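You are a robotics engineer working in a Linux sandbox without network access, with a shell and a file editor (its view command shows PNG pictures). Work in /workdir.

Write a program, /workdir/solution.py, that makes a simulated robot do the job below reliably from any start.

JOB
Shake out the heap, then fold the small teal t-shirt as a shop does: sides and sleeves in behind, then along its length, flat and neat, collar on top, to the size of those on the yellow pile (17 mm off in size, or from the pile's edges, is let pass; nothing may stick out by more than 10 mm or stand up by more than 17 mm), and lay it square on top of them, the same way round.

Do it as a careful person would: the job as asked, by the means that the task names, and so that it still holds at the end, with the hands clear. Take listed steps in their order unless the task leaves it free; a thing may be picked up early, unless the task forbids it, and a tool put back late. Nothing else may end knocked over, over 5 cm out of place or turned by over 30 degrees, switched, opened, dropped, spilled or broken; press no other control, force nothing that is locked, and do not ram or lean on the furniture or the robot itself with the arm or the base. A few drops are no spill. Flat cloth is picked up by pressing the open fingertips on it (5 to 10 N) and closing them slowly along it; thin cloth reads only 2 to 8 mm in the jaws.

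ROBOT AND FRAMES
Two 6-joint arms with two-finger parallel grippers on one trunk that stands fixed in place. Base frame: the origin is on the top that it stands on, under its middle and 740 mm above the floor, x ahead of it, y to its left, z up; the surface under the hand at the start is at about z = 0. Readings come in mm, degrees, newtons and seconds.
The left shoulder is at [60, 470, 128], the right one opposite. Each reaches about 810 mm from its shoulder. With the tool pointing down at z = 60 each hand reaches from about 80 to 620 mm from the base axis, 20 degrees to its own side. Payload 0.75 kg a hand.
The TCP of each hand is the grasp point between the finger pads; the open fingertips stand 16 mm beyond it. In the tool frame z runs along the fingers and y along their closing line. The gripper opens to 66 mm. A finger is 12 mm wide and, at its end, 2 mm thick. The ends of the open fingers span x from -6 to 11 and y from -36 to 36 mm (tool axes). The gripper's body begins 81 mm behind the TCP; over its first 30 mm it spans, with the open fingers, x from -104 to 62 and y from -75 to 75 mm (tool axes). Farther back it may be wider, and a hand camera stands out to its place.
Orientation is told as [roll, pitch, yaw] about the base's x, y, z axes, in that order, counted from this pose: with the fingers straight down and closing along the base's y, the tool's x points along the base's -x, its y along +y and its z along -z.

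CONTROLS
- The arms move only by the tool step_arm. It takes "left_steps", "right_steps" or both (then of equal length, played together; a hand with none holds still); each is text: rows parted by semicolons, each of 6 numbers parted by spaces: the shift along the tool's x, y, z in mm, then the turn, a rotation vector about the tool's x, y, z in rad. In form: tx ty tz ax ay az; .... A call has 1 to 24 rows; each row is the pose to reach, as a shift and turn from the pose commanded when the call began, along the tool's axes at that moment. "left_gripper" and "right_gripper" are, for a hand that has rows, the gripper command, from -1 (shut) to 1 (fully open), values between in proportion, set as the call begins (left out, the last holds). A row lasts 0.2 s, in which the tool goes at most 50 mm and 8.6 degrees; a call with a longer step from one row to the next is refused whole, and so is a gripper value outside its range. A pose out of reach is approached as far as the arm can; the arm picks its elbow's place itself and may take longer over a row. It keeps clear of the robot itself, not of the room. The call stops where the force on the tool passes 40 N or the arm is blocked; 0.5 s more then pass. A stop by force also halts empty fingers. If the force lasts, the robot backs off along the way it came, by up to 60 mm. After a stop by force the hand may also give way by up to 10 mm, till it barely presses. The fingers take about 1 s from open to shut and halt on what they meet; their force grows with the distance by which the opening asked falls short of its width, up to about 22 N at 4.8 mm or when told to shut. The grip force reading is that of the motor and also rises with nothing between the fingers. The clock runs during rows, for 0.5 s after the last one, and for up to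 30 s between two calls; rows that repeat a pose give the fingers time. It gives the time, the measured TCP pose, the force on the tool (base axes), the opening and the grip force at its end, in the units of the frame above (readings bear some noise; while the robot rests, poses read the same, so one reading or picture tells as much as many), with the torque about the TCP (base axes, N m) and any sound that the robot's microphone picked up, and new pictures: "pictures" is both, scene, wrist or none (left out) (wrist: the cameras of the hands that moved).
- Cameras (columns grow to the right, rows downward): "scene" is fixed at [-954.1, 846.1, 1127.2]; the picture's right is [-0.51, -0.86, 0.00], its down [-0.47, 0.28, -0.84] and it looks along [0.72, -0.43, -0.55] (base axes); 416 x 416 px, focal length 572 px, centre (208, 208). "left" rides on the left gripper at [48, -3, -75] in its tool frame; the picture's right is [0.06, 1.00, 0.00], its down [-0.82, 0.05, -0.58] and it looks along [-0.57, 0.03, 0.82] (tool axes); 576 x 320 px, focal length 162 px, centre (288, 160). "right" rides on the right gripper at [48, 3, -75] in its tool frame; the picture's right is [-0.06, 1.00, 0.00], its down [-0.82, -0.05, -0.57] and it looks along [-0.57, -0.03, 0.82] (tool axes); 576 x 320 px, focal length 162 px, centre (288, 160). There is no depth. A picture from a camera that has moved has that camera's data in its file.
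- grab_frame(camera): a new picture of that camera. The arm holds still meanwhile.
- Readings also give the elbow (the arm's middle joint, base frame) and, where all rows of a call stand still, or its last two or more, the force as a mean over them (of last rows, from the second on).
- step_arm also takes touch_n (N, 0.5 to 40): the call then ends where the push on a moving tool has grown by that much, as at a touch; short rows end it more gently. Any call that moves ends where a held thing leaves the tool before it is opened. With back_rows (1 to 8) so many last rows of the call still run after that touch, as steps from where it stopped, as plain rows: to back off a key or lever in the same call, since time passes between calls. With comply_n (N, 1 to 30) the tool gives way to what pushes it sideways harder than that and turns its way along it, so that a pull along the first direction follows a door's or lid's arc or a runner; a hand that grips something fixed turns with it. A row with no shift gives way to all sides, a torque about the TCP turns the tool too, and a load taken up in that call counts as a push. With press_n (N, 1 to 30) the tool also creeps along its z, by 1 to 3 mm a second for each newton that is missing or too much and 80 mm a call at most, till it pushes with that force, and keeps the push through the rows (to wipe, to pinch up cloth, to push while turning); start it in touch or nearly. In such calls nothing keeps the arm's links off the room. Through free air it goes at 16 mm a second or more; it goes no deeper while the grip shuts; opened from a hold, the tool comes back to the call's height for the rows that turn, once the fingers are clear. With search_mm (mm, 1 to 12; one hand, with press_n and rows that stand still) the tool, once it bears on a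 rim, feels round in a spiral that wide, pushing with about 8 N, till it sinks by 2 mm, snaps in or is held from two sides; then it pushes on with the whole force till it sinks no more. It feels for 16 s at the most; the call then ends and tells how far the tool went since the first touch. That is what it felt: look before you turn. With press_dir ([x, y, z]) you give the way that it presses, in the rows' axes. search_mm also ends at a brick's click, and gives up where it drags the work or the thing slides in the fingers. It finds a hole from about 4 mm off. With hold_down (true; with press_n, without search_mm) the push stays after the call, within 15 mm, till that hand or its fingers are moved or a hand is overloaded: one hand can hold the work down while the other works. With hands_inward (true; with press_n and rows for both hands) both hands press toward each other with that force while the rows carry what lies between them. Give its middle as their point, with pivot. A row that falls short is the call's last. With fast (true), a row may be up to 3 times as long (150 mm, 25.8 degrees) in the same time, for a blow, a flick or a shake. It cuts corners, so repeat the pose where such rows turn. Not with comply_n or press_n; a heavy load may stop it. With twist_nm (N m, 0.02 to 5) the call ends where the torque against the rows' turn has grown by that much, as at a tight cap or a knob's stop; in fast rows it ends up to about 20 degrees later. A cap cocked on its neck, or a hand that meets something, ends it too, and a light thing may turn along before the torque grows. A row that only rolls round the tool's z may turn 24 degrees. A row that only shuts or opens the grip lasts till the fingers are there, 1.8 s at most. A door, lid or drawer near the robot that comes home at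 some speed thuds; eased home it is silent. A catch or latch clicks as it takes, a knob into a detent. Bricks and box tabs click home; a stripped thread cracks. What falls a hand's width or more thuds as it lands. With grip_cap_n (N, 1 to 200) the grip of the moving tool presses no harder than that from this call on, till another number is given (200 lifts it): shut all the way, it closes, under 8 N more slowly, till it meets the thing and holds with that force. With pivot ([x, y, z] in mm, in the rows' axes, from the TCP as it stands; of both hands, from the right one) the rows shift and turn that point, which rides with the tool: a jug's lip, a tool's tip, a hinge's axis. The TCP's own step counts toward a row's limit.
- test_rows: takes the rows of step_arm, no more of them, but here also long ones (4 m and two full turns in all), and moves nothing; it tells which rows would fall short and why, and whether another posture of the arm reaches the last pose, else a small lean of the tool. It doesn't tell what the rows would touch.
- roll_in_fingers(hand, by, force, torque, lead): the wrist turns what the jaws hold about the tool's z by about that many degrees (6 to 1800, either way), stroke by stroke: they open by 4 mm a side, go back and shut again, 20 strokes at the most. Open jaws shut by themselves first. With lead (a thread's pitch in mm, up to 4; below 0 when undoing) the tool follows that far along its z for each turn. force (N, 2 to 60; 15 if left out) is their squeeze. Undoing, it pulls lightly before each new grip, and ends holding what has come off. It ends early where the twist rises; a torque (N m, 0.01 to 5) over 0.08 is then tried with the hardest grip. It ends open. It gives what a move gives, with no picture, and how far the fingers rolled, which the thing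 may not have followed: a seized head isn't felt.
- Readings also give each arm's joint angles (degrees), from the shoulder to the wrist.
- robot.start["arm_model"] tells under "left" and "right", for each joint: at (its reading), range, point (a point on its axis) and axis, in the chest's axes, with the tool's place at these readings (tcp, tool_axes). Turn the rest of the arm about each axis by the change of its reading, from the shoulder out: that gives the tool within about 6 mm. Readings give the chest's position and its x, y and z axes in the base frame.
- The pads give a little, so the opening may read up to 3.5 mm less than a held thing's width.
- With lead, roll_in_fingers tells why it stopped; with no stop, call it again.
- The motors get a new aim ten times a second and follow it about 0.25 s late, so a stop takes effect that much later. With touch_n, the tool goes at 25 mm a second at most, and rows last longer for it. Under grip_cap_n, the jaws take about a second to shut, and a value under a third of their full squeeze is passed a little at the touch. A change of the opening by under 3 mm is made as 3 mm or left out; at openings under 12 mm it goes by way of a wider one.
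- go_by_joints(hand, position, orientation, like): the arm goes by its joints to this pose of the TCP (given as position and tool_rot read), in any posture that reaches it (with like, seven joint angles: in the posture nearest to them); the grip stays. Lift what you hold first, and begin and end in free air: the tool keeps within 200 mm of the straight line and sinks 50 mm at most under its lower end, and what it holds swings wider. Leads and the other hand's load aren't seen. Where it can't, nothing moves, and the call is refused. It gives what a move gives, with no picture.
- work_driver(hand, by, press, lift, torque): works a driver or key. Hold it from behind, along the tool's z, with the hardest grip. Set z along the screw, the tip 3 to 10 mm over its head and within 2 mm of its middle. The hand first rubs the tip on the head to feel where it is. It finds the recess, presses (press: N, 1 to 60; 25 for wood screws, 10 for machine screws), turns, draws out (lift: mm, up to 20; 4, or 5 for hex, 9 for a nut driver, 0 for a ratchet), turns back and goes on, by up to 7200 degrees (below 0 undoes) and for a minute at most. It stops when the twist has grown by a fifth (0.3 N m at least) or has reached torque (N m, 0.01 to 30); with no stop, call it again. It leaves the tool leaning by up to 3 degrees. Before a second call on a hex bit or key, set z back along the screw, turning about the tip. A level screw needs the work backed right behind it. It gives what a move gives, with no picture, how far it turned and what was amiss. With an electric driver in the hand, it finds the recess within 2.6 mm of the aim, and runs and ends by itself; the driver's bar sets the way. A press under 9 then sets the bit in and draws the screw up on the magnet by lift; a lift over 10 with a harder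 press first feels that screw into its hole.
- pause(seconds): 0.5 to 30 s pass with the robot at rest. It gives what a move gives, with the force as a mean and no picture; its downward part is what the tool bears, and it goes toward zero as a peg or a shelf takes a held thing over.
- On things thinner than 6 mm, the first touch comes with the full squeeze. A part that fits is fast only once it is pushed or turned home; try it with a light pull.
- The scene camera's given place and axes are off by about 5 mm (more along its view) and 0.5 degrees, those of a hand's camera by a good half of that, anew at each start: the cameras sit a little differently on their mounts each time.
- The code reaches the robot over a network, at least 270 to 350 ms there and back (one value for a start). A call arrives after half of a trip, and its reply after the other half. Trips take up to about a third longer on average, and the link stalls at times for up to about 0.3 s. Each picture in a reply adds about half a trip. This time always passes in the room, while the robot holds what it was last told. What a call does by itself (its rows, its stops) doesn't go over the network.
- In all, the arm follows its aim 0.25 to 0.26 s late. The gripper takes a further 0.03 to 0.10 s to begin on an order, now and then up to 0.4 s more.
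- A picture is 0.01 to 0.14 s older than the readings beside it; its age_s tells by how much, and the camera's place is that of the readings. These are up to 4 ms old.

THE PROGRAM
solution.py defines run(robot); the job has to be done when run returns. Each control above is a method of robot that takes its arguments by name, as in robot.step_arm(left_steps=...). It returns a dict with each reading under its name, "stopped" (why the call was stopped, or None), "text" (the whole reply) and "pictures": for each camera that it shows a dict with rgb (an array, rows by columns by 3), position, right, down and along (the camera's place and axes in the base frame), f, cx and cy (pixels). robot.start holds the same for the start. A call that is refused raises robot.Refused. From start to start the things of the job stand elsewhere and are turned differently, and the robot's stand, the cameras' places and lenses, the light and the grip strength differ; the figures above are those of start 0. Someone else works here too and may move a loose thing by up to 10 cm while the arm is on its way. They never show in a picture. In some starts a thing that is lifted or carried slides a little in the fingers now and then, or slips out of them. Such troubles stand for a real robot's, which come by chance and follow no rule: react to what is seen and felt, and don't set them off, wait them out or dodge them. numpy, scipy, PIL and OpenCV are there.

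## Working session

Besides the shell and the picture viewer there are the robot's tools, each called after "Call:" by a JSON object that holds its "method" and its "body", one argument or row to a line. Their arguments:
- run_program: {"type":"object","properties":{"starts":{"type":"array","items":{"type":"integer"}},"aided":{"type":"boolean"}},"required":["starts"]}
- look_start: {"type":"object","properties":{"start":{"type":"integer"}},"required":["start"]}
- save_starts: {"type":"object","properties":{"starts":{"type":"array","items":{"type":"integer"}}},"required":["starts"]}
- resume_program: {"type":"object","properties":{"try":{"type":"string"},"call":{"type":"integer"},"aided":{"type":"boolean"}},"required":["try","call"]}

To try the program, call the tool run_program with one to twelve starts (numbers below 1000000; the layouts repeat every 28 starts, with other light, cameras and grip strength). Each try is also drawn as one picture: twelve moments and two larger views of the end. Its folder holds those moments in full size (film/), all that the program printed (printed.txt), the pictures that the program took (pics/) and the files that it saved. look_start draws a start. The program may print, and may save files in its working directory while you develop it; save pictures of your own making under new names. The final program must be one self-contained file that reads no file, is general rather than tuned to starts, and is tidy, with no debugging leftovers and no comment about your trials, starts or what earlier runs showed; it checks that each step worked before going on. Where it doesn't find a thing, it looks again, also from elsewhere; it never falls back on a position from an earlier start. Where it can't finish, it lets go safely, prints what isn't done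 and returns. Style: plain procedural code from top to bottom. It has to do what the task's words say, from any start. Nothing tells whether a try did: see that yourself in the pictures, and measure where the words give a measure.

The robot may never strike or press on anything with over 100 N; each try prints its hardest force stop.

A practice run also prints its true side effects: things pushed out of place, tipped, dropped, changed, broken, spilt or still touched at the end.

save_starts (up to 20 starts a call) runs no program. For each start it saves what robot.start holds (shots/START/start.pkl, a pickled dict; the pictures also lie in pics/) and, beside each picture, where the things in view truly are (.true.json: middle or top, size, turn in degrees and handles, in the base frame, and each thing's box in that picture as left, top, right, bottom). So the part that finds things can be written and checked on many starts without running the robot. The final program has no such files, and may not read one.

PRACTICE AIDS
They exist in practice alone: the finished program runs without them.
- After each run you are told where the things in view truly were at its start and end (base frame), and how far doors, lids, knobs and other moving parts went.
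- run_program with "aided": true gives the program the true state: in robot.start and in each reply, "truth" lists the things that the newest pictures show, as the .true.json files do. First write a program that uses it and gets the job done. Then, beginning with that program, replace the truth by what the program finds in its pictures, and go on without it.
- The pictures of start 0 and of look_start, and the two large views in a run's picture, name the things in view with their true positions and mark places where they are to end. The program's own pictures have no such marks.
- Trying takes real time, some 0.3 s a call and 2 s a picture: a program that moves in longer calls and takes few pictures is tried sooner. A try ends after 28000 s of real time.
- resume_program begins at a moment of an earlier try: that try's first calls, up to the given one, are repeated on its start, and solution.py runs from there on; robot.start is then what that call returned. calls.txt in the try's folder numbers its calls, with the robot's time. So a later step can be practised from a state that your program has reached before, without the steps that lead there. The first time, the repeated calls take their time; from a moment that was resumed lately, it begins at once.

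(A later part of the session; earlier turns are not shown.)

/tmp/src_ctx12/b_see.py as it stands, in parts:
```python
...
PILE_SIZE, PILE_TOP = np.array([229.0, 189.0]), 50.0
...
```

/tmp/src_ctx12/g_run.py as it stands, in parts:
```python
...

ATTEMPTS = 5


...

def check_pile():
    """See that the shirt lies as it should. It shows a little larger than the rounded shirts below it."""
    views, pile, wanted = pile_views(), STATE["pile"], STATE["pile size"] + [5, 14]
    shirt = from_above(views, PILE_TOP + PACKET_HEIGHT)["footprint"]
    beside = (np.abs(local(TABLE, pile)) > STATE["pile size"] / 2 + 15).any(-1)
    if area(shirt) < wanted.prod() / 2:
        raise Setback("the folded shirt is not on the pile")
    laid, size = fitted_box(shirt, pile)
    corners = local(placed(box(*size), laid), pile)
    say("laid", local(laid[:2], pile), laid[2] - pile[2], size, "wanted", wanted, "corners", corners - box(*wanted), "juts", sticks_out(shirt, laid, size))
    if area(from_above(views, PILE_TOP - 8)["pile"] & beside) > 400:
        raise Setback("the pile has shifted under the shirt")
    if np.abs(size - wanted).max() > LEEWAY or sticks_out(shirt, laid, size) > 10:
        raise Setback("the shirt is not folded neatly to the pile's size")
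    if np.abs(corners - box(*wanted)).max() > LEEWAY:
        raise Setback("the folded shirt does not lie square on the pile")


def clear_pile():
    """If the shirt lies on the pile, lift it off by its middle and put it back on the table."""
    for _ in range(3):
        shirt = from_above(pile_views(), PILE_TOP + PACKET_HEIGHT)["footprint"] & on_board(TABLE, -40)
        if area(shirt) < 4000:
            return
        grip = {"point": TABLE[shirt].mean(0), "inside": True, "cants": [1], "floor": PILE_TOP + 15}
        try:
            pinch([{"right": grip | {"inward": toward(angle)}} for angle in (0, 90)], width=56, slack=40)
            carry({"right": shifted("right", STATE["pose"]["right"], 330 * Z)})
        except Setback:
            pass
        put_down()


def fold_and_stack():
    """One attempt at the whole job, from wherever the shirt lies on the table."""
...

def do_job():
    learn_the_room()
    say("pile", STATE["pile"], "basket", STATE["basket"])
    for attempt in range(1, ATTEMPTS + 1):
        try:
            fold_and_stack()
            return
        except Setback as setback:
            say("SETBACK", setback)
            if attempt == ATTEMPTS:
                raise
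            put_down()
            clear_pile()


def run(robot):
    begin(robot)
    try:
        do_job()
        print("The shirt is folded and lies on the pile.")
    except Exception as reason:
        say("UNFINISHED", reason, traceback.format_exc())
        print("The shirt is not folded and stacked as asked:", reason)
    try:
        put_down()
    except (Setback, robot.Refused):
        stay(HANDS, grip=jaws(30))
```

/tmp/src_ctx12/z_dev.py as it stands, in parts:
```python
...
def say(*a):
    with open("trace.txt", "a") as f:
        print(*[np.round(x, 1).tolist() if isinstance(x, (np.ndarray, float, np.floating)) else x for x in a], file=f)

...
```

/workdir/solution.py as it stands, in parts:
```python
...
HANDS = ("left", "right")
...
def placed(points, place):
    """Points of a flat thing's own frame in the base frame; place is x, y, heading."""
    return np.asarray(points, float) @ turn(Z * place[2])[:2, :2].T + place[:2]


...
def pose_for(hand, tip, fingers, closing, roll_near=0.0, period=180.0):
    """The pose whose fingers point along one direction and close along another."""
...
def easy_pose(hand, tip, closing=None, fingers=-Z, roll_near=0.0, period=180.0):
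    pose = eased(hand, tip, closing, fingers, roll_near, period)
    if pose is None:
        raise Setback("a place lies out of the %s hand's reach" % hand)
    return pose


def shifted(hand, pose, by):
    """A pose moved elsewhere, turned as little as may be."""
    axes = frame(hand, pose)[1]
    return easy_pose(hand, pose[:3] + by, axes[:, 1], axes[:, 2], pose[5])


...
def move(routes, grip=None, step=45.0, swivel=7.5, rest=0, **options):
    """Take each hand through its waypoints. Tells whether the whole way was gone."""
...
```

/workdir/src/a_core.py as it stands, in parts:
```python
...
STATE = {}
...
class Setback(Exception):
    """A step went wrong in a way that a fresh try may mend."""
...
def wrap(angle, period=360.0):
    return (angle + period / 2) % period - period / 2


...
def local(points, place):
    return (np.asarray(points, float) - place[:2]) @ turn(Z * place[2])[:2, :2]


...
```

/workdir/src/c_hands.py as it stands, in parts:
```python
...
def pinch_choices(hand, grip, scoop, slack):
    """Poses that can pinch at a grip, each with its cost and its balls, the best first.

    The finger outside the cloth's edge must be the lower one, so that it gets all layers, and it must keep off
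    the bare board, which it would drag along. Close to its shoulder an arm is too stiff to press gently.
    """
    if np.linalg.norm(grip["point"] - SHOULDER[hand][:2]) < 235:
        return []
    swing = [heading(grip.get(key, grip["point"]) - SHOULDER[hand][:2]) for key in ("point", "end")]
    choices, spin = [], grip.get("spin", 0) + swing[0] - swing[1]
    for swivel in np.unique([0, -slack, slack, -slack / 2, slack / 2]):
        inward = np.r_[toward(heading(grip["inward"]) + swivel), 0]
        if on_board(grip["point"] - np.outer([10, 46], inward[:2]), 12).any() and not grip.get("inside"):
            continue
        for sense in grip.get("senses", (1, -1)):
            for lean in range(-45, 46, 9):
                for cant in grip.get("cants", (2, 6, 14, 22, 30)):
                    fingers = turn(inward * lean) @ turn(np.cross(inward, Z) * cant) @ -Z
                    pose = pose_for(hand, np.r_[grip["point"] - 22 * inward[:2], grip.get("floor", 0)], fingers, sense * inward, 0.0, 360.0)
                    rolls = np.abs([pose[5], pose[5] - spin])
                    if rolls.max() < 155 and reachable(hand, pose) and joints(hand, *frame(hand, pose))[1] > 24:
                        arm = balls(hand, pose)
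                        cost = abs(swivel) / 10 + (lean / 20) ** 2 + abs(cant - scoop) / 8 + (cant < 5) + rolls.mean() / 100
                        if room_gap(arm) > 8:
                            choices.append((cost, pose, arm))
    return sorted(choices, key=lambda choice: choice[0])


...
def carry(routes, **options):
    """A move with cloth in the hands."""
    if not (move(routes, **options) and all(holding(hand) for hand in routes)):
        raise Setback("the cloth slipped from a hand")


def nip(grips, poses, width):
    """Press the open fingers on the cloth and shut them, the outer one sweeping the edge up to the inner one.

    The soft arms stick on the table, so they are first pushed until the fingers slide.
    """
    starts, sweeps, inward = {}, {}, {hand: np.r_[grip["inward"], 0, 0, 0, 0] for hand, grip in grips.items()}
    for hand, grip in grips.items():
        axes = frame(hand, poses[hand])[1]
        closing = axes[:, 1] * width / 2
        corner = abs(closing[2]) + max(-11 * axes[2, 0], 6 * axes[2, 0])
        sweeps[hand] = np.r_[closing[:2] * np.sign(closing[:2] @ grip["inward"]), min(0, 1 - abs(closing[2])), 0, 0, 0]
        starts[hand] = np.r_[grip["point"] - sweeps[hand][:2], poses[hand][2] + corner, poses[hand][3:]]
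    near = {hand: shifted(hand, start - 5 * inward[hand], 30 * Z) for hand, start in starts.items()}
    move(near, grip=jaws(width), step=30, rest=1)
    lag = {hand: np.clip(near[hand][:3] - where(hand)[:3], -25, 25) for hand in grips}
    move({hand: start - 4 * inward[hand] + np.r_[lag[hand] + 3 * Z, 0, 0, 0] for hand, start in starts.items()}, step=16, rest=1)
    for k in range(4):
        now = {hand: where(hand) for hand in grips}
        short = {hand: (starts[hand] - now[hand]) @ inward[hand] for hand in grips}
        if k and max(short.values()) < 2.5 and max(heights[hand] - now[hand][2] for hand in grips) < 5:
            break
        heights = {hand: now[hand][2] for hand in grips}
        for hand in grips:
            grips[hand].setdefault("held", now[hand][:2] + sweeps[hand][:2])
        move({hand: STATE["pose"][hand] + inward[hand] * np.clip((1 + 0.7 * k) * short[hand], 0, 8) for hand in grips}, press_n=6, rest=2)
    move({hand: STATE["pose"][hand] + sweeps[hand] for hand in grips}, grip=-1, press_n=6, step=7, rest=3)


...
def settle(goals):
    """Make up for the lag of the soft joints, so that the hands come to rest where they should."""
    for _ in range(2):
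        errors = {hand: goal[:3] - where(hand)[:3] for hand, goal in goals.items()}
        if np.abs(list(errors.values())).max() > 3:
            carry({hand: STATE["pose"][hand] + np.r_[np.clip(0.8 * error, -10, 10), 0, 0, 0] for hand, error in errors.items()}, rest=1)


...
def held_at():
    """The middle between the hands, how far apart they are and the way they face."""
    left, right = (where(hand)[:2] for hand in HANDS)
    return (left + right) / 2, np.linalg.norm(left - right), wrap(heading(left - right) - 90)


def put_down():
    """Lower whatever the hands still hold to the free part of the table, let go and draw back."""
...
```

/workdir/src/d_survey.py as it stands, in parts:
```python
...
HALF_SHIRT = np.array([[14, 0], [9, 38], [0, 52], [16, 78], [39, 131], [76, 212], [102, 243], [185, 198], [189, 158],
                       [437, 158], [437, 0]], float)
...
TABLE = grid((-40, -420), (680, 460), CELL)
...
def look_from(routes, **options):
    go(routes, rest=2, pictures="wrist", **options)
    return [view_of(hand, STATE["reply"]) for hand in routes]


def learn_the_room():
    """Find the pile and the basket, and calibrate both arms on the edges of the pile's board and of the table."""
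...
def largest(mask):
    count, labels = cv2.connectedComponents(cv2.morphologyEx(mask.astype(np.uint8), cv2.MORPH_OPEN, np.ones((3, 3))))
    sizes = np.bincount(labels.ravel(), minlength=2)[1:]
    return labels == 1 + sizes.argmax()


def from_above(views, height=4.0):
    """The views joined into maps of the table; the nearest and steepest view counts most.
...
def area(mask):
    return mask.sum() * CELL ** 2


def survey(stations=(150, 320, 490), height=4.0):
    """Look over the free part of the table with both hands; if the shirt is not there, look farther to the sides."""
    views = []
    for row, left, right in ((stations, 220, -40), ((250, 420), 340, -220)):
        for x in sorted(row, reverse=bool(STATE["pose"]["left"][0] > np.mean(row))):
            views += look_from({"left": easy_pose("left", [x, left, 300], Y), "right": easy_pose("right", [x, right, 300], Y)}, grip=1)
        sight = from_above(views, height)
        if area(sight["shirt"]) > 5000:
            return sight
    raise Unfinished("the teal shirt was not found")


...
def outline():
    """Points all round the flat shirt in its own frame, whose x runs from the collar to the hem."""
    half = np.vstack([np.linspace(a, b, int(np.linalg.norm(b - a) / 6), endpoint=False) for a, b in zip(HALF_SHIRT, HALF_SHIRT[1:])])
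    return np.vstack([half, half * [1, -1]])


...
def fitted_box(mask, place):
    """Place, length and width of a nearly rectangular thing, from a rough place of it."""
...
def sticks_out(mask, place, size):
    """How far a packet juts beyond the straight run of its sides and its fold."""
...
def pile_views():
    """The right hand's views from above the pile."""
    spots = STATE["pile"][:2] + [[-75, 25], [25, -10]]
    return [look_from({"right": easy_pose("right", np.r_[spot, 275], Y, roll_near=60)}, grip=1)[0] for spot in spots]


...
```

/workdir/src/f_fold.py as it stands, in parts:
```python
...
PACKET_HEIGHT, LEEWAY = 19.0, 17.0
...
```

```bash
cd /workdir; python - <<'E'
def sub(f,a,b):
    s=open(f).read(); assert s.count(a)==1,(f,a); open(f,'w').write(s.replace(a,b))
f='src/g_run.py'
s=open(f).read()
a=s[s.index("def check_pile"):s.index("def clear_pile")]
sub(f,a,'''def check_pile():
    """See that the shirt lies as it should. It shows a little larger than the rounded shirts below it.

    How far it lies off is allowed for when it has to be laid again.
    """
    views, pile, wanted = pile_views(), STATE["pile"], STATE["pile size"] + [3, 14]
    shirt = from_above(views, PILE_TOP + PACKET_HEIGHT)["footprint"]
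    beside = (np.abs(local(TABLE, pile)) > STATE["pile size"] / 2 + 15).any(-1)
    if area(shirt) < wanted.prod() / 2:
        raise Setback("the folded shirt is not on the pile")
    if area(from_above(views, PILE_TOP - 8)["pile"] & beside) > 400:
        raise Setback("the pile has shifted under the shirt")
    laid, size = fitted_box(shirt, pile)
    edges = np.percentile(local(TABLE[shirt], pile), [0.3, 99.7], axis=0) - [-wanted / 2, wanted / 2]
    error = np.r_[local(laid[:2], pile), wrap(laid[2] - pile[2])]
    STATE["aim"] = STATE["aim"] - np.clip(error * [0.3, 0.5, 0.5], -4, 4)
    say("laid", error, size, "wanted", wanted, "edges", edges, "juts", sticks_out(shirt, laid, size))
    if np.abs(edges[1] - edges[0]).max() > LEEWAY - 2 or sticks_out(shirt, laid, size) > 10:
        raise Setback("the shirt is not folded neatly to the pile's size")
    if np.abs(edges).max() > LEEWAY - 2 or abs(error[2]) > 5:
        raise Setback("the folded shirt does not lie square on the pile")


''')
sub(f,'ATTEMPTS = 5\n','PATIENCE_S = 2000.0\n')
s=open(f).read()
a=s[s.index("def do_job"):s.index("def run(")]
sub(f,a,'''def do_job():
    """After a setback the shirt is put back on the table and the work begins anew, as long as patience lasts."""
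    learn_the_room()
    say("pile", STATE["pile"], "basket", STATE["basket"])
    STATE["aim"] = np.array([0.0, 4.0, 1.0])
    while True:
        try:
            return fold_and_stack()
        except Setback as setback:
            if STATE["reply"]["t"] > PATIENCE_S:
                raise
            print("Beginning again, since %s." % setback)
            say("SETBACK", setback)
            put_down()
            clear_pile()


''')
E
cat src/e_spread.py; sed -n 50,90p src/z_dev.py; cat dev/fake.py
```

```text
# ---------------------------------------------------------------- shaking out

TRAIL_FROM, TRAIL_TO = np.array([425.0, -10.0, 500.0]), np.array([170.0, 260.0, 170.0])
TRAIL_WAY = unit((TRAIL_FROM - TRAIL_TO)[:2])
OPEN_PLACE = np.array([550.0, 65.0, -10.0])


def tip_grips(shirt, direction):
    """Grips on the cloth's end in a direction: at its edge, or else with both fingers on the cloth."""
    tip, outward = end_of(shirt, direction)
    grips = [{"point": tip - 28 * outward, "inward": -outward}]
    if on_board(tip, 45):
        grips.append({"point": tip - 66 * outward, "inward": -outward, "inside": True, "cants": [1]})
    return grips


def pinch_end(hand, shirt, directions):
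    """Pinch the first of the cloth's ends that the hand can get at."""
    pinch([{hand: grip} for direction in directions for grip in tip_grips(shirt, direction)], width=48, slack=40)


def hang_and_trail():
    """Shake the shirt from the left hand and trail it on the table, so that its lowest end lies apart.

    Returns the cloth's footprint and how far that end is from the hand along the cloth.
    """
    carry({"left": shifted("left", STATE["pose"]["left"], Z * 150)})
    shake({"left": [easy_pose("left", [380, 80, z], period=360.0) for z in (550, 470)]})
    carry({"left": easy_pose("left", TRAIL_FROM, period=360.0)}, rest=2)
    carry({"left": [easy_pose("left", point, period=360.0) for point in np.linspace(TRAIL_FROM, TRAIL_TO, 4)[1:]]}, step=35)
    views = look_from({"right": easy_pose("right", [260, -40, 260], Y)}, grip=1)
    views += look_from({"right": easy_pose("right", [420, -10, 260], Y)})
    shirt = from_above(views)["footprint"]
    if area(shirt) < 3000:
        raise Setback("the trailing shirt was not seen")
    held = where("left")
    return shirt, np.linalg.norm(end_of(shirt, TRAIL_WAY)[0] - held[:2]) + 0.55 * held[2]


def lay_between(width):
    """Shake the shirt between the hands and lay it down so that what hung lowest lies toward the robot."""
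    shake(pair([(300, 100, 470, 0), (300, 100, 390, 0)], width))
    way = [(*placed([x, 0], OPEN_PLACE), z, OPEN_PLACE[2]) for x, z in ((-350, 370), (-230, 260), (-110, 140), (0, 30))]
    carry(pair(way[:1], width), rest=2)
    carry(pair(way[1:], width), step=35)
    let_go(dict.fromkeys(HANDS, np.zeros(2)))


def open_out(shirt, first=(), enough=470):
    """Find two ends of the crumpled shirt that are far enough apart, and lay it down between them.

    The directions of some ends may be named to begin with.
    """
    points = TABLE[shirt]
    directions = sorted((toward(angle) for angle in range(0, 360, 20)),
                        key=lambda d: points.mean(0) @ d - (points @ d).max())
    pinch_end("left", shirt, [*first, *directions])
    lengths = [0.0]
    while True:
        shirt, length = hang_and_trail()
        say("length", length)
        lengths.append(length)
        if length > enough or min(lengths[-2:]) > 435 or len(lengths) > 5:
            break
        carry({"left": shifted("left", STATE["pose"]["left"], [-20, 20, -125])})
        let_go({"left": np.zeros(2)})
        pinch_end("left", shirt, [TRAIL_WAY])
    pinch_end("right", shirt, [TRAIL_WAY])
    lay_between(min(length - 65, 400))


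def lay_by_sleeves(shirt):
    """Take a shirt that lies folded from a sleeve to a corner of the hem by both sleeves, which frees the hem."""
    across = max((toward(OPEN_PLACE[2] + angle) for angle in (45, 135)), key=lambda d: np.ptp(TABLE[shirt] @ d))
    pinch([{"left": left, "right": right} for left in tip_grips(shirt, across) for right in tip_grips(shirt, -across)],
          width=48, slack=40)
    middle, width, facing = held_at()
    carry({hand: shifted(hand, STATE["pose"][hand], Z * 150) for hand in HANDS})
    lay_between(min(width + 5, 400))


def folding_place():
    """Where the shirt is to lie: clear of the pile and, if the basket allows, with room for a finger beside the board."""
    place = np.array([145.0, 140.0, -20.0])
    while True:
        finger, cuff = placed([[63, -222], [152, 238]], place)
        on_pile = (np.abs(local(placed(outline(), place), STATE["pile"])) < PILE_SIZE / 2 + 12).all(1).any()
        if not on_pile and not (on_board(finger, 15) and local(cuff, STATE["basket"])[1] < -BASKET_SIZE[1] / 2 - 55):
            return place
        place += [0, 3, -0.1]


def shows_print(sight, place):
    """Whether the print is seen on the shirt's chest."""
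    return area(sight["print"] & (drawn(placed(box(220, 200) + [140, 0], place), TABLE) > 0)) > 300


def edge_grips(shirt, place, facing, spots, outward, astray, slack):
    """Grips for hands that face some way, at the first of some spots and its mirror image where the edge lies about right."""
    depth, left = depth_in(shirt), np.sign(toward(facing) @ toward(place[2]))
    for spot in spots:
        points = np.array([grip_on(shirt, place, spot * [1, side], outward, 22)["point"] for side in (left, -left)])
        grips = pair_grips(points, -toward(place[2] + outward))
        off = np.abs(local(points - 22 * grips["left"]["inward"], place)[:, 0] - spot[0]).max()
        if abs(wrap(facing)) < 105 and off < astray and depth(points).min() > 13 and pinch_poses(grips, slack=slack):
            return grips
    return None


def shoulder_hold(shirt, place):
    spots = top_edge(np.array([155, 140, 125, 110]))
    return edge_grips(shirt, place, place[2], spots, 180, 20, 15) or edge_grips(shirt, place, place[2], spots, 180, 36, 15)


def hem_hold(shirt, place, facing):
    return edge_grips(shirt, place, facing, np.array([[SHIRT_LENGTH, y] for y in (135, 120, 105)]), 0, 25, 40)


def lay_by_shoulders(grips, place):
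    """Shake the shirt by its shoulders and lay it at the folding place, the collar toward the robot."""
    pinch([grips])
    middle, width, facing = held_at()
    goal, held = folding_place(), local(middle, place)[0]
    hang = SHIRT_LENGTH - held + 18
    carry(pair([(*(middle + 0.3 * ([330, 80] - middle)), 130, facing), (330, 90, 330, (facing + goal[2]) / 2),
                (350, 90, hang + 110, goal[2])], width))
    shake(pair([(350, 90, hang + 110, goal[2]), (350, 90, hang + 50, goal[2])], width))
    way = [(*placed([held - 17 + x, 0], goal), z, goal[2]) for x, z in
           ((hang + 18, hang + 15), (hang - 75, hang - 35), (0.5 * hang, 0.57 * hang), (0.22 * hang, 0.29 * hang), (25, 35), (0, 14))]
    carry(pair(way[:1], width), rest=4)
    carry(pair(way[1:], width), step=35)
    let_go(dict.fromkeys(HANDS, -22 * toward(goal[2])))


def lay_by_hem(grips):
    """Shake the shirt by its hem and lay it at the folding place, the collar toward the robot."""
    pinch([grips], slack=40)
    middle, width, facing = held_at()
    carry(pair([(*(middle + [300, 80]) / 2, 200, facing), (300, 80, 400, facing / 2)], width))
    shake(pair([(300, 80, 510, 0), (300, 80, 450, 0)], width))
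    goal = folding_place() + [0, 7, -0.8]
    way = [(*placed([x, 0], goal), z, goal[2]) for x, z in ((-20, 460), (-20, 430), (125, 290), (280, 140), (385, 42), (420, 20))]
    carry(pair(way[:1], width), rest=4)
    carry(pair(way[1:], width), step=35)
    let_go(dict.fromkeys(HANDS, 18 * toward(goal[2])))


def lies_ready(sight, place, leeway):
    """The shirt's exact place if it lies flat and face down where it can be folded, else None.

    The sleeves and the hem's corners end up inside and the collar's points curl, so these may be less exact.
    """
    points = outline()
    points = points[(np.abs(points[:, 1]) < 120) | (points[:, 0] > 230)]
    place, errors = fitted_outline(depth_in(sight["shirt"]), points, place)
    from_hem, from_collar = (np.linalg.norm(np.abs(points) - corner, axis=1) for corner in HALF_SHIRT[[-2, 2]])
    allowed = leeway * np.where(from_hem < 45, 24, np.where(from_collar < 15, 20, 14))
    sleeves = min((side * rim(sight["shirt"], place, 1, side, np.arange(70, 180, 5))).max() for side in (1, -1))
    astray = place - folding_place()
    say("ready?", place, "astray", astray, "err", (errors - allowed).max(), "at", points[np.argmax(errors - allowed)], "sleeves", sleeves, "print", area(sight["print"]))
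    if (errors > allowed).any() or sleeves < 220 - 28 * leeway or shows_print(sight, place):
        return None
    in_reach = np.linalg.norm(placed([413, -20], place) - SHOULDER["right"][:2]) < 705
    return place if in_reach and np.linalg.norm(astray[:2]) < 35 and abs(wrap(astray[2])) < 9 else None


def find_shirt(shirt):
    """The shirt's place as told by its collar and by its hem, each None unless it lies free."""
    collar, hem = find_shoulders(shirt), find_hem(shirt)
    if collar is None and hem is not None and np.abs(rim(shirt, hem, 0, -1, [-50, 50])).max() < 30:
        collar = hem
    return collar, hem


def lay_better(sight, collar, hem, before):
    """Take the best hold that the shirt offers and lay it anew; before names the holds so far. Returns this one's name.

    A shirt taken by the hem that points to the robot comes down on its other face. One that lies face up
    otherwise is turned over by opening it out from a sleeve, at best the one on the right. After opening out,
    the end nearest to the robot is mostly a free sleeve.
    """
    shirt = sight["shirt"]
    face_up = [place for place in (hem, collar) if place is not None and shows_print(sight, place)]
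    by_shoulders = None if collar is None else shoulder_hold(shirt, collar)
    by_hem, turning = (None if hem is None else hem_hold(shirt, hem, hem[2] + way) for way in (0, 180))
    if face_up and not turning:
        open_out(shirt, [toward(face_up[0][2] + way) for way in (-100, 100)], 400)
        return "ends"
    if len(before) > 5 and "ends" not in before[-5:]:
        open_out(shirt)
        return "ends"
    if by_shoulders and not face_up and not (by_hem and before[-2:] == ["shoulders"] * 2):
        lay_by_shoulders(by_shoulders, collar)
        return "shoulders"
    if by_hem or turning:
        lay_by_hem(turning or by_hem)
        return "hem"
    opened, wide = before[-1:] == ["ends"], area(shirt) > 72000
    if opened and wide and area(sight["print"]) < 300:
        lay_by_sleeves(shirt)
        return "sleeves"
    open_out(sight["footprint"], [-toward(OPEN_PLACE[2])] * opened, 430 if opened and wide else 470)
    return "ends"


def spread():
    """Work on the shirt until it lies ready to be folded. Returns its mask and its place."""
    holds, leeway = [], 1.0
    for _ in range(20):
        sight = survey()
        collar, hem = find_shirt(sight["shirt"])
        place = None if collar is None or not holds else lies_ready(sight, collar, leeway)
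        if place is not None:
            return sight["shirt"], place
        if collar is not None and hem is not None and not shows_print(sight, collar):
            leeway = min(leeway + 0.15, 1.6)
        try:
            holds.append(lay_better(sight, collar, hem, holds))
        except Setback as setback:
            say("SETBACK", setback)
            holds.append("failed")
            put_down()
    raise Unfinished("the shirt would not lie flat")
    stay(HANDS, pictures="both")

def close_ups():
    for x, y, c in ((-60, 30, Y), (90, 0, Y)):
        look_from({"right": easy_pose("right", np.r_[STATE["pile"][:2] + [x, y], 215], c, roll_near=60)}, grip=1)

STATE["cap"], STATE["realcap"] = 1500, 7000
main = run
def run(robot):
    try:
        main(Spy(robot))
    except KeyError as e:
        say("CAP" if "cap" in str(e) else traceback.format_exc())
    except Exception:
        say(traceback.format_exc())
        print("EXC", traceback.format_exc()[-300:])
    pickle.dump(LOG, open("log.pkl", "wb"))

def restore0(robot, run, call):
    """Take over calibration and bookkeeping in a resumed try."""
    begin(robot)
    old = pickle.load(open(f"/workdir/runs/{run}/log.pkl", "rb"))
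    STATE["offsets"], STATE["mount"] = old[-1]["offsets"], old[-1]["mount"]
    for line in open(f"/workdir/runs/{run}/trace.txt"):
        if line.startswith("pile [") and "basket" in line:
            STATE["pile"], STATE["basket"] = (np.array(eval(part)) for part in line[5:].split(" basket "))
    for hand in HANDS:
        resync(hand)
        tcp, axes = STATE["command"][hand]
        STATE["command"][hand] = tcp + 5 * Z, axes
if "restore" not in globals(): restore = restore0
"""Kinematic stand-in to catch code errors and bad postures."""
import sys, pickle, numpy as np, os
def capsules(G,h,q,Q):
    ch,b=G['joints'](h,q,Q); s,e,w=ch[0][0],ch[2][0],ch[3][0]
    P=[(p,35) for p in np.linspace(s,e,8)]+[(p,33) for p in np.linspace(e,w,8)]+[(p,38) for p in np.linspace(w,q-Q[:,2]*100,4)]
    P+=[(q+Q@np.array(v),r) for v,r in (((0,52,-95),25),((0,-52,-95),25),((-80,0,-105),28),((45,0,-90),22),((0,25,-45),20),((0,-25,-45),20),((0,0,0),14))]
    return np.array([p for p,_ in P]),np.array([r for _,r in P])
MAST=(np.vstack([np.linspace([0,0,100],[-160,0,570],16),[[0,0,20],[0,0,60],[-110,0,670]]]),np.r_[[18]*16,50,38,60])
def gap(a,b): return (np.linalg.norm(a[0][:,None]-b[0][None],axis=-1)-a[1][:,None]-b[1][None]).min()
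def dry(path, start, verbose=True):
    G={}; exec(compile(open(path).read(),path,'exec'),G)
    from scipy.spatial.transform import Rotation as Rot
    class Refused(Exception): pass
    class Fake:
        def __init__(s): s.start=start; s.r=dict(start); s.Refused=Refused
        def step_arm(s,**kw):
            r=s.r=dict(s.r); r['stopped']=None
            for k in list(r):
                if 'out of reach' in k: del r[k]
            T={}
            for h in G['HANDS']:
                p,R=G['reading'](h,r); T[h]=[(p,R)]
                if h+'_steps' not in kw: continue
                rows=[np.array(x.split(),float) for x in kw[h+'_steps'].split(';')]
                T[h]=[(p+R@v[:3],R@Rot.from_rotvec(v[3:]).as_matrix()) for v in rows]; q,Q=T[h][-1]
                r[h+'_position']=q.round(1).tolist(); r[h+'_tool_rot']=Rot.from_matrix(Q@G['DOWN']).as_euler('xyz',degrees=True).round(2).tolist()
                if h+'_gripper' in kw: r[h+'_opening']=max(3.0,(kw[h+'_gripper']+1)*33)
            W={}
            for i in range(len(rows)):
                C={}
                for h in G['HANDS']:
                    q,Q=T[h][min(i,len(T[h])-1)]; C[h]=c=capsules(G,h,q,Q)
                    ch,b=G['joints'](h,q,Q); d=np.linalg.norm(ch[3][0]-ch[0][0]); off=abs(ch[1][1]@Q[:,2])
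                    if d>598 or d<170 or b>124 or (b<17 and off>0.03): W[h+' reach']=(q.round(),round(d),round(b),round(off,2))
                    if gap(c,MAST)<20: W[h+' mast']=(q.round(),round(gap(c,MAST)))
                    if h=='right' and ch[2][0][1]<-505 and (ch[2][0]-ch[0][0])[:2]@G['unit']((ch[3][0]-ch[0][0])[:2])<-48: W['elbow']=(q.round(),ch[2][0].round())
                    if (c[0][:,1]-c[1]).min()<-570: W[h+' wall']=(q.round(),round((c[0][:,1]-c[1]).min()))
                    if (c[0][8:-1,2]-c[1][8:-1]).min()<3: W[h+' table']=(q.round(),round((c[0][8:-1,2]-c[1][8:-1]).min()))
                if gap(*C.values())<15: W['arms']=(q.round(),round(gap(*C.values())))
            if W: G['say']('   !!',W)
            r['t']+=0.8+0.2*len(rows)
            return r
        def grab_frame(s,**kw): return s.r
        def pause(s,**kw): return s.r
    d='/tmp/dry/%d'%os.getpid(); os.makedirs(d,exist_ok=True); os.chdir(d); open('trace.txt','w')
    G['run'](Fake())
    if verbose: print('\n'.join(l[:190] for l in open('trace.txt').read().split('\n') if not l.startswith('      T')))
if __name__=='__main__':
    L=pickle.load(open(f'/workdir/runs/{sys.argv[1]}/log.pkl','rb'))
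    dry('/workdir/solution.py',L[int(sys.argv[2])],len(sys.argv)<4)
```

```bash
cd /workdir; cat src/b_see.py
```

```text
# ---------------------------------------------------------------- pictures

PILE_SIZE, PILE_TOP = np.array([229.0, 189.0]), 50.0
BOARD_SIZE, BOARD_TOP = np.array([280.0, 240.0]), 8.0
BASKET_SIZE, BASKET_TOP = np.array([300.0, 146.0]), 90.0
FINGER_CORNERS = np.array([[9.2, -33.5, 16.0], [9.2, 33.5, 16.0]])


def colours(rgb):
    """Masks of the teal cloth, its orange print, the yellow pile and the black robot."""
    r, g, b = cv2.GaussianBlur(rgb.astype(np.float32), (0, 0), 0.8).transpose(2, 0, 1)
    teal = (g - r) / (g + r + 20) > 0.06
    warm = (r - b) / (r + 20) > 0.55
    orange = warm & (g < 0.58 * r)
    return {"teal": teal, "orange": orange, "yellow": warm & ~orange, "dark": ~teal & (np.maximum(r, g) < 50)}


def view_of(hand, reply):
    picture = reply["pictures"][hand]
    tcp, axes = reading(hand, reply)
    view = dict(picture, hand=hand, tcp=tcp, axes=axes, chain=joints(hand, tcp, axes)[0], **colours(picture["rgb"]))
    view["eye"], view["sight"] = camera_place(view, STATE["offsets"][hand], STATE["mount"][hand])
    return view


def camera_place(view, offsets, mount):
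    spin, shift = joint_error(view["chain"], offsets)
    sight = turn(view["axes"] @ mount[:3]) @ np.stack([view["right"], view["down"], view["along"]], 1)
    return spin @ (view["position"] + view["axes"] @ mount[3:]) + shift, spin @ sight


def project(view, points, place=None):
    """Pixel columns and rows of points; those behind the camera land far outside."""
    eye, sight = place or (view["eye"], view["sight"])
    d = (points - eye) @ sight
    pixels = view["f"] * d[..., :2] / np.maximum(d[..., 2:], 1.0) + [view["cx"] - 0.5, view["cy"] - 0.5]
    return np.where(d[..., 2:] > 10, np.clip(pixels, -999, 9999), -999.0)


def sample(image, pixels, outside=0.0):
    """An image's values at a table of pixels."""
    return cv2.remap(image.astype(np.float32), pixels.astype(np.float32), None, cv2.INTER_LINEAR,
                     borderMode=cv2.BORDER_CONSTANT, borderValue=outside)


def grown(mask, size):
    return cv2.dilate(mask.astype(np.uint8), np.ones((size, size), np.uint8)) > 0


def grid(low, high, cell):
    """Table of x, y points; rows run along x."""
    return np.stack(np.meshgrid(np.arange(low[0], high[0], cell), np.arange(low[1], high[1], cell), indexing="ij"), -1)


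def drawn(polygon, points):
    """Mask of a polygon on a grid."""
    cell = points[1, 0, 0] - points[0, 0, 0]
    mask = np.zeros(points.shape[:2], np.uint8)
    corners = np.round((np.asarray(polygon) - points[0, 0])[:, ::-1] / cell * 16).astype(np.int32)
    return cv2.fillPoly(mask, [corners], 1, shift=4).astype(np.float32)


def rough_pile(views):
    """Place of the pile from its colours; the print lies away from the collar."""
    points, patch = grid((-200, -600), (600, 300), 6.0), grid((-168, -168), (169, 169), 6.0)
    body, emblem = 0.0, 0.0
    for view in views:
        pixels = project(view, raised(points, PILE_TOP - 5))
        pile = view["yellow"] | view["orange"]
        body = body + sample(np.where(pile, 1.0, np.where(view["dark"], 0.0, -0.7)), pixels)
        emblem = emblem + sample(view["orange"], pixels)
    best, place = 0.0, None
    for angle in range(-180, 180, 4):
        here = np.array([0.0, 0.0, angle])
        score = (cv2.filter2D(body, -1, drawn(placed(box(*PILE_SIZE), here), patch))
                 + cv2.filter2D(emblem, -1, drawn(placed(box(90, 130) - [50, 0], here), patch)))
        if score.max() > best:
            best, place = score.max(), np.r_[points.reshape(-1, 2)[score.argmax()], angle]
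    return place if best * 36 > 0.4 * PILE_SIZE.prod() else None


def find_basket(views):
    """Place of the basket, from its bright rim and the dark line at its foot."""
    points, patch = grid((60, 260), (680, 720), 3.0), grid((-180, -180), (181, 181), 3.0)
    bright, dark = 0.0, 0.0
    for view in views:
        fine, wide = (cv2.GaussianBlur(np.log(view["rgb"].astype(np.float32).mean(2) + 8), (0, 0), blur) for blur in (0.8, 3))
        free = ~grown(view["dark"] | view["teal"], 11)
        ridges, edges = np.clip(fine - wide, -0.08, 0.08) * free, np.minimum(np.hypot(*np.gradient(fine)), 0.04) * free
        bright = bright + sample(ridges + edges / 2, project(view, raised(points, BASKET_TOP)))
        dark = dark - sample(ridges, project(view, raised(points, 0)))
    best, place = -np.inf, None
    for angle in range(-40, 41, 2):
        outer, inner, foot = (drawn(placed(shape, np.array([0.0, 0.0, angle])), patch) for shape in
                              (box(*BASKET_SIZE + 2), box(*BASKET_SIZE - 10), box(240, 6) - [0, BASKET_SIZE[1] / 2]))
        score = cv2.filter2D(bright, -1, outer - inner) + cv2.filter2D(dark, -1, foot)
        if score.max() > best:
            best, place = score.max(), np.r_[points.reshape(-1, 2)[score.argmax()], angle]
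    return place


# ---------------------------------------------------------------- calibration

def finger_corners(views):
    """Pixels of the open fingers' tips, which stay dark in all pictures of a hand."""
    bright = np.percentile([view["rgb"].mean(2) for view in views], 70, axis=0)
    bright = cv2.resize(cv2.GaussianBlur(bright.astype(np.float32), (0, 0), 0.6), None, fx=4, fy=4)
    corners = []
    for column, inward in ((232, 1), (343, -1)):
        window = bright[4 * 105:4 * 150, 4 * (column - 22):4 * (column + 22)]
        rows, columns = np.nonzero(window < np.mean(np.percentile(window, [3, 70])))
        i = np.argmax(0.6 * inward * columns - rows)
        corners.append([column - 22 + (columns[i] - 1.5) / 4, 105 + (rows[i] - 1.5) / 4])
    return np.array(corners)


def landmarks(room):
    """Points on the edges of the board and of the table: where, along what, toward the bright side."""
    front, left, back = room[5:8]
    board = raised(placed(box(*room[3:5]), room[:3]), BOARD_TOP)
    table = raised([[front, -560], [front, left], [back, left], [back, -560]], 0.0) @ turn(Z * room[8]).T
    edges = [(board[i - 1], board[i], 30) for i in range(4)] + [(table[i], table[i + 1], 60) for i in range(3)]
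    points = np.vstack([a + (b - a) * np.linspace(0.05, 0.95, n)[:, None] for a, b, n in edges])
    along = np.vstack([np.tile(unit(b - a), (n, 1)) for a, b, n in edges])
    return points, along, np.cross(along, Z), np.repeat(np.arange(7), [n for _, _, n in edges])


def edge_strengths(view, points, along, inward, offsets):
    """How much brighter the picture gets across each edge point, at some pixel offsets."""
    if "shade" not in view:
        view["shade"] = np.log(cv2.GaussianBlur(view["rgb"][..., 2].astype(np.float32), (0, 0), 0.7) + 8)
        view["busy"] = grown(view["teal"] | view["yellow"] | view["orange"] | view["dark"], 5)
    pixels = project(view, points)
    tangent = unit(project(view, points + along) - pixels)
    normal = tangent[:, ::-1] * [-1, 1]
    normal *= np.sign(((project(view, points + inward) - pixels) * normal).sum(1))[:, None]
    line = pixels[:, None] + offsets[None, :, None] * normal[:, None]
    strength = sum(sample(view["shade"], line + (normal + k * tangent)[:, None], np.nan)
                   - sample(view["shade"], line + (k * tangent - normal)[:, None], np.nan) for k in (-2, 0, 2)) / 3
    strength[(sample(view["busy"], line, 1.0) > 0) | np.isnan(strength)] = -1
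    return pixels, normal, strength


def edge_matches(view, room, reach, edges):
    points, along, inward, edge = landmarks(room)
    offsets = np.arange(-reach, reach + 0.1, 0.5)
    pixels, normal, strength = edge_strengths(view, points, along, inward, offsets)
    peak = np.clip(strength.argmax(1), 1, len(offsets) - 2)
    before, top, after = (strength[np.arange(len(peak)), peak + k] for k in (-1, 0, 1))
    good = (top > 0.04) & (top >= before) & (top >= after) & (np.minimum(before, after) > 0) & (edge < edges)
    good &= strength[:, len(offsets) // 2] > -1
    shift = offsets[peak] + 0.25 * (before - after) / np.minimum(before - 2 * top + after, -1e-6)
    return np.nonzero(good)[0], (pixels + shift[:, None] * normal)[good], normal[good]


def scan_table(views, room):
    """Put the table's edges where the pictures agree on them."""
    for k, values in ((5, np.arange(-260, 20, 5)), (6, np.arange(540, 760, 5)), (7, np.arange(620, 900, 5))):
        scores = []
        for value in values:
            room[k] = value
            points, along, inward, edge = landmarks(room)
            mine = edge == k - 1
            scores.append(sum(np.clip(edge_strengths(view, points[mine], along[mine], inward[mine],
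                                                     np.arange(-2.0, 3))[2].max(1), 0, 0.2).sum() for view in views))
        room[k] = values[np.argmax(np.convolve(scores, [1, 2, 3, 2, 1], "same"))]


def on_plane(view, pixels, height, place=None):
    """Where the rays through some pixels meet a level plane."""
    eye, sight = place or (view["eye"], view["sight"])
    rays = raised((pixels - [view["cx"] - 0.5, view["cy"] - 0.5]) / view["f"], 1.0) @ sight.T
    return (eye + rays * (height - eye[2]) / np.minimum(rays[:, 2:], -0.01))[:, :2]


def pile_rim(view, pile):
    """Some pixels on the rim of the yellow pile."""
    yellow = cv2.morphologyEx(view["yellow"].astype(np.uint8), cv2.MORPH_OPEN, np.ones((3, 3))) > 0
    pixels = np.argwhere(yellow & grown(~yellow & ~view["orange"], 3))[::6, ::-1]
    return pixels[np.linalg.norm(on_plane(view, pixels, 35) - pile[:2], axis=1) < 260]


def calibrate(views, pile):
    """Find the joints' offsets and the cameras' mounts that make all pictures agree. Tells whether they do.

    First the yellow cloth is brought within the pile's outline, then the edges are matched ever more closely.
    """
    tips = {hand: finger_corners([view for view in views if view["hand"] == hand]) for hand in HANDS}
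    rims = [pile_rim(view, pile) for view in views]
    prior = np.r_[np.zeros(24), pile, BOARD_SIZE, -100, 625, 750, 0]
    spread = np.r_[np.tile([1.3, 0.8, 1.0, 2.5, 1.8, 2.5, 0.3, 0.3, 0.3, 3, 3, 3], 2), 40, 40, 8, 1, 1, 200, 200, 200, 0.3]
    value = prior.copy()

    def place_of(view, value):
        mine = value[12 * HANDS.index(view["hand"]):][:12]
        return camera_place(view, mine[:6], mine[6:])

    def misfit(value, matches):
        if matches:
            points = landmarks(value[24:])[0]
            parts = [((project(view, points[index], place_of(view, value)) - pixels) * normal).sum(1)
                     for view, (index, pixels, normal) in zip(views, matches)]
        else:
            spots = np.vstack([on_plane(view, pixels, 35, place_of(view, value)) for view, pixels in zip(views, rims)])
            parts = [np.maximum(np.abs(local(spots, value[24:27])) - PILE_SIZE / 2 + 8, 0).ravel()]
        for k, hand in enumerate(HANDS):
            view = next(view for view in views if view["hand"] == hand)
            place = camera_place(view, np.zeros(6), value[12 * k + 6:12 * k + 12])
            parts.append((project(view, view["tcp"] + FINGER_CORNERS @ view["axes"].T, place) - tips[hand]).ravel())
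        return np.concatenate(parts)

    for stage, reach in enumerate((90, 40, 14, 8, 14, 8, 5, 3, 2.5)):
        if stage == 4:
            scan_table(views, value[24:])
        matches = [edge_matches(view, value[24:], reach, 4 if stage < 4 else 7) for view in views if stage > 1]
        for _ in range(3):
            error = misfit(value, matches)
            slope = np.stack([(misfit(value + 1e-3 * spread * e, matches) - error) * 1e3 for e in np.eye(len(value))], 1)
            weight = 1 / (1 + (5 * error / reach) ** 2) / np.clip(reach / 2, 1.5, 10) ** 2
            weight[-8:] = 2 / (1 + (error[-8:] / 4) ** 2)
            value -= spread * np.linalg.solve(slope.T @ (slope * weight[:, None]) + np.eye(len(value)),
                                              slope.T @ (weight * error) + (value - prior) / spread)
        for view in views:
            view["eye"], view["sight"] = place_of(view, value)
    owners = np.repeat([view["hand"] for view in views], [len(match[0]) for match in matches])
    if min(np.sum(np.abs(error[:-8][owners == hand]) < 1) for hand in HANDS) < 24 * len(views):
        for view in views:
            view["eye"], view["sight"] = place_of(view, prior)
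        return False
    for k, hand in enumerate(HANDS):
        STATE["offsets"][hand], STATE["mount"][hand] = value[12 * k:12 * k + 6], value[12 * k + 6:12 * k + 12]
    say("room", value[24:])
    return True
```

```bash
cd /workdir; ./mkprod.sh; python - <<'E'
import ast,re
src=open('solution.py').read(); t=ast.parse(src)
loads={n.id for n in ast.walk(t) if isinstance(n,ast.Name) and isinstance(n.ctx,ast.Load)}
for n in t.body:
    if isinstance(n,(ast.FunctionDef,ast.ClassDef)) and n.name not in loads: print('unused def',n.name)
    if isinstance(n,ast.Assign):
        for m in ast.walk(n):
            if isinstance(m,ast.Name) and isinstance(m.ctx,ast.Store) and m.id not in loads: print('unused global',m.id)
    if isinstance(n,ast.FunctionDef):
        L={m.id for m in ast.walk(n) if isinstance(m,ast.Name) and isinstance(m.ctx,ast.Load)}
        S={m.id for m in ast.walk(n) if isinstance(m,ast.Name) and isinstance(m.ctx,ast.Store)}|{m.name for m in ast.walk(n) if isinstance(m,ast.ExceptHandler) and m.name}|{a.arg for a in n.args.args}
        if S-L-{'_'}: print(n.name,S-L)
import builtins
defined={n.name for n in ast.walk(t) if isinstance(n,(ast.FunctionDef,ast.ClassDef))}|{n.id for n in ast.walk(t) if isinstance(n,ast.Name) and isinstance(n.ctx,ast.Store)}|{a.arg for a in ast.walk(t) if isinstance(a,ast.arg)}|set(dir(builtins))|{'cv2','np','map_coordinates','least_squares'}|{m.name for m in ast.walk(t) if isinstance(m,ast.ExceptHandler) and m.name}
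print('undefined',loads-defined); print(max(len(l) for l in src.split('\n')), sum(len(l)>130 for l in src.split('\n')))
E
grep -n "^ *#" solution.py | grep -v -- "-----"; awk 'length>130{print FILENAME": "FNR": "length}' src/[a-y]*.py | head -30; tail -75 solution.py
```

```text
1495 solution.py
largest {'count'}
lay_by_sleeves {'middle', 'facing'}
spread {'_', 'setback'}
unused def run
undefined set()
140 7
1200:# The sides are folded in a little farther at the hem, where they creep out again when the packet is moved.
src/c_hands.py: 53: 140
src/c_hands.py: 116: 138
src/c_hands.py: 158: 136
src/d_survey.py: 82: 135
src/d_survey.py: 115: 133
src/e_spread.py: 130: 134
src/e_spread.py: 161: 169
src/f_fold.py: 66: 131
src/f_fold.py: 134: 144
def check_pile():
    """See that the shirt lies as it should. It shows a little larger than the rounded shirts below it.

    How far it lies off is allowed for when it has to be laid again.
    """
    views, pile, wanted = pile_views(), STATE["pile"], STATE["pile size"] + [3, 14]
    shirt = from_above(views, PILE_TOP + PACKET_HEIGHT)["footprint"]
    beside = (np.abs(local(TABLE, pile)) > STATE["pile size"] / 2 + 15).any(-1)
    if area(shirt) < wanted.prod() / 2:
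        raise Setback("the folded shirt is not on the pile")
    if area(from_above(views, PILE_TOP - 8)["pile"] & beside) > 400:
        raise Setback("the pile has shifted under the shirt")
    laid, size = fitted_box(shirt, pile)
    edges = np.percentile(local(TABLE[shirt], pile), [0.3, 99.7], axis=0) - [-wanted / 2, wanted / 2]
    error = np.r_[local(laid[:2], pile), wrap(laid[2] - pile[2])]
    STATE["aim"] = STATE["aim"] - np.clip(error * [0.3, 0.5, 0.5], -4, 4)
    if np.abs(edges[1] - edges[0]).max() > LEEWAY - 2 or sticks_out(shirt, laid, size) > 10:
        raise Setback("the shirt is not folded neatly to the pile's size")
    if np.abs(edges).max() > LEEWAY - 2 or abs(error[2]) > 5:
        raise Setback("the folded shirt does not lie square on the pile")
    print("The shirt is folded and lies on the pile, within %.0f mm of its edges." % np.abs(edges).max())


def clear_pile():
    """If the shirt lies on the pile, lift it off by its middle and put it back on the table."""
    for _ in range(3):
        shirt = from_above(pile_views(), PILE_TOP + PACKET_HEIGHT)["footprint"] & on_board(TABLE, -40)
        if area(shirt) < 4000:
            return
        grip = {"point": TABLE[shirt].mean(0), "inside": True, "cants": [1], "floor": PILE_TOP + 15}
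        try:
            pinch([{"right": grip | {"inward": toward(angle)}} for angle in (0, 90)], width=56, slack=40)
            carry({"right": shifted("right", STATE["pose"]["right"], 330 * Z)})
        except Setback:
            pass
        put_down()


def fold_and_stack():
    """One attempt at the whole job, from wherever the shirt lies on the table."""
    shirt, place = spread()
    place = middle_line(shirt, place)
    for step in (fold_right, fold_left_hem, fold_left_sleeve, tuck_hem, fold_length, stack):
        shirt = retried(step, shirt, place)
    pat_flat()
    check_pile()


def do_job():
    """After a setback the shirt is put back on the table and the work begins anew, as long as patience lasts."""
    learn_the_room()
    STATE["aim"] = np.array([0.0, 4.0, 1.0])
    for attempt in range(1, ATTEMPTS + 1):
        try:
            if attempt > 1:
                put_down()
                clear_pile()
            fold_and_stack()
            return
        except Setback as setback:
            if attempt == ATTEMPTS or STATE["reply"]["t"] > PATIENCE_S:
                raise
            print("Beginning again, since %s." % setback)


def run(robot):
    begin(robot)
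    try:
        do_job()
    except Exception as reason:
        print("The shirt is not folded and stacked as asked:", reason)
    try:
        put_down()
    except (Setback, robot.Refused):
        stay(HANDS, grip=jaws(30))
```

```bash
cd /workdir; python - <<'E'
def sub(f,a,b):
    s=open(f).read(); assert s.count(a)==1,(f,a); open(f,'w').write(s.replace(a,b))
sub('src/d_survey.py','''    count, labels = cv2.connectedComponents(cv2.morphologyEx(mask.astype(np.uint8), cv2.MORPH_OPEN, np.ones((3, 3))))
''','''    labels = cv2.connectedComponents(cv2.morphologyEx(mask.astype(np.uint8), cv2.MORPH_OPEN, np.ones((3, 3))))[1]
''')
sub('src/e_spread.py','''    middle, width, facing = held_at()
    carry({hand: shifted(hand, STATE["pose"][hand], Z * 150) for hand in HANDS})
''','''    width = held_at()[1]
    carry({hand: shifted(hand, STATE["pose"][hand], Z * 150) for hand in HANDS})
''')
sub('src/e_spread.py','''            say("SETBACK", setback)
            holds.append("failed")
''','''            print("Taking a new hold, since %s." % setback)
            holds.append("failed")
''')
sub('src/c_hands.py','''                    pose = pose_for(hand, np.r_[grip["point"] - 22 * inward[:2], grip.get("floor", 0)], fingers, sense * inward, 0.0, 360.0)
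''','''                    pose = pose_for(hand, tip, fingers, sense * inward, 0.0, 360.0)
''')
sub('src/c_hands.py','''        for sense in grip.get("senses", (1, -1)):
''','''        tip = np.r_[grip["point"] - 22 * inward[:2], grip.get("floor", 0)]
        for sense in grip.get("senses", (1, -1)):
''')
sub('src/c_hands.py','''        move({hand: STATE["pose"][hand] + inward[hand] * np.clip((1 + 0.7 * k) * short[hand], 0, 8) for hand in grips}, press_n=6, rest=2)
''','''        pushes = {hand: inward[hand] * np.clip((1 + 0.7 * k) * short[hand], 0, 8) for hand in grips}
        move({hand: STATE["pose"][hand] + pushes[hand] for hand in grips}, press_n=6, rest=2)
''')
sub('src/c_hands.py','''            carry({hand: STATE["pose"][hand] + np.r_[np.clip(0.8 * error, -10, 10), 0, 0, 0] for hand, error in errors.items()}, rest=1)
''','''            carry({hand: STATE["pose"][hand] + np.r_[np.clip(0.8 * errors[hand], -10, 10), 0, 0, 0] for hand in goals}, rest=1)
''')
sub('src/d_survey.py','''            views += look_from({"left": easy_pose("left", [x, left, 300], Y), "right": easy_pose("right", [x, right, 300], Y)}, grip=1)
''','''            views += look_from({hand: easy_pose(hand, [x, y, 300], Y) for hand, y in zip(HANDS, sides)}, grip=1)
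''')
sub('src/d_survey.py','for row, left, right in ((stations, 220, -40), ((250, 420), 340, -220)):','for row, sides in ((stations, (220, -40)), ((250, 420), (340, -220))):')
sub('src/d_survey.py','''    half = np.vstack([np.linspace(a, b, int(np.linalg.norm(b - a) / 6), endpoint=False) for a, b in zip(HALF_SHIRT, HALF_SHIRT[1:])])
''','''    half = np.vstack([np.linspace(a, b, int(np.linalg.norm(b - a) / 6), endpoint=False)
                      for a, b in zip(HALF_SHIRT, HALF_SHIRT[1:])])
''')
sub('src/e_spread.py','''    way = [(*placed([x, 0], goal), z, goal[2]) for x, z in ((-20, 460), (-20, 430), (125, 290), (280, 140), (385, 42), (420, 20))]
''','''    way = [(*placed([x, 0], goal), z, goal[2]) for x, z in
           ((-20, 460), (-20, 430), (125, 290), (280, 140), (385, 42), (420, 20))]
''') if False else None
E
./mk.sh dev/dryF.py; FULL=1 REDO=1 MISS=left bash dev/drysome.sh 4 13; grep -h "The shirt" /tmp/dry/o_*.txt
# the production text itself, under the stand-in robot
./mkprod.sh /tmp/prod.py; (cat /tmp/prod.py dev/dryF.py; echo; echo 'def say(*a): pass') > solution.py; FULL=1 REDO=1 MISS=right bash dev/drysome.sh 7 10 >/dev/null; cat /tmp/dry/o_7.txt /tmp/dry/o_10.txt
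# real perception code on logged pictures
./mk.sh; (cd dev; python y8.py | tail -2)
./mkprod.sh; cmp solution.py /tmp/prod.py; cp solution.py /workdir/dev/prod_038.py
```

```text
1636 solution.py
4 READY [144.1, 143.4, -20.1]   SETBACK the pile has shifted under the shirt
13 READY [144.6, 176.7, -21.3]   SETBACK the pile has shifted under the shirt
The shirt is folded and lies on the pile, within 3 mm of its edges.
The shirt is folded and lies on the pile, within 4 mm of its edges.
1499 /tmp/prod.py
Beginning again, since the pile has shifted under the shirt.
The shirt is folded and lies on the pile, within 2 mm of its edges.

Beginning again, since the pile has shifted under the shirt.
The shirt is folded and lies on the pile, within 4 mm of its edges.

1601 solution.py
170 off [-2.  2.] 0.7 [220. 181.] psize [219.3 175.3] ext-yel [[-4.0, -1.0], [-1.0, 4.0]] bulge [2. 2. 2. 6.] juts 2
171 off [ 6. -9.] -1.2 [218. 198.] psize [216.1 174.1] ext-yel [[5.0, 7.0], [-26.0, 2.0]] bulge [ 2. 18.  1.  9.] juts 18
1499 solution.py
```

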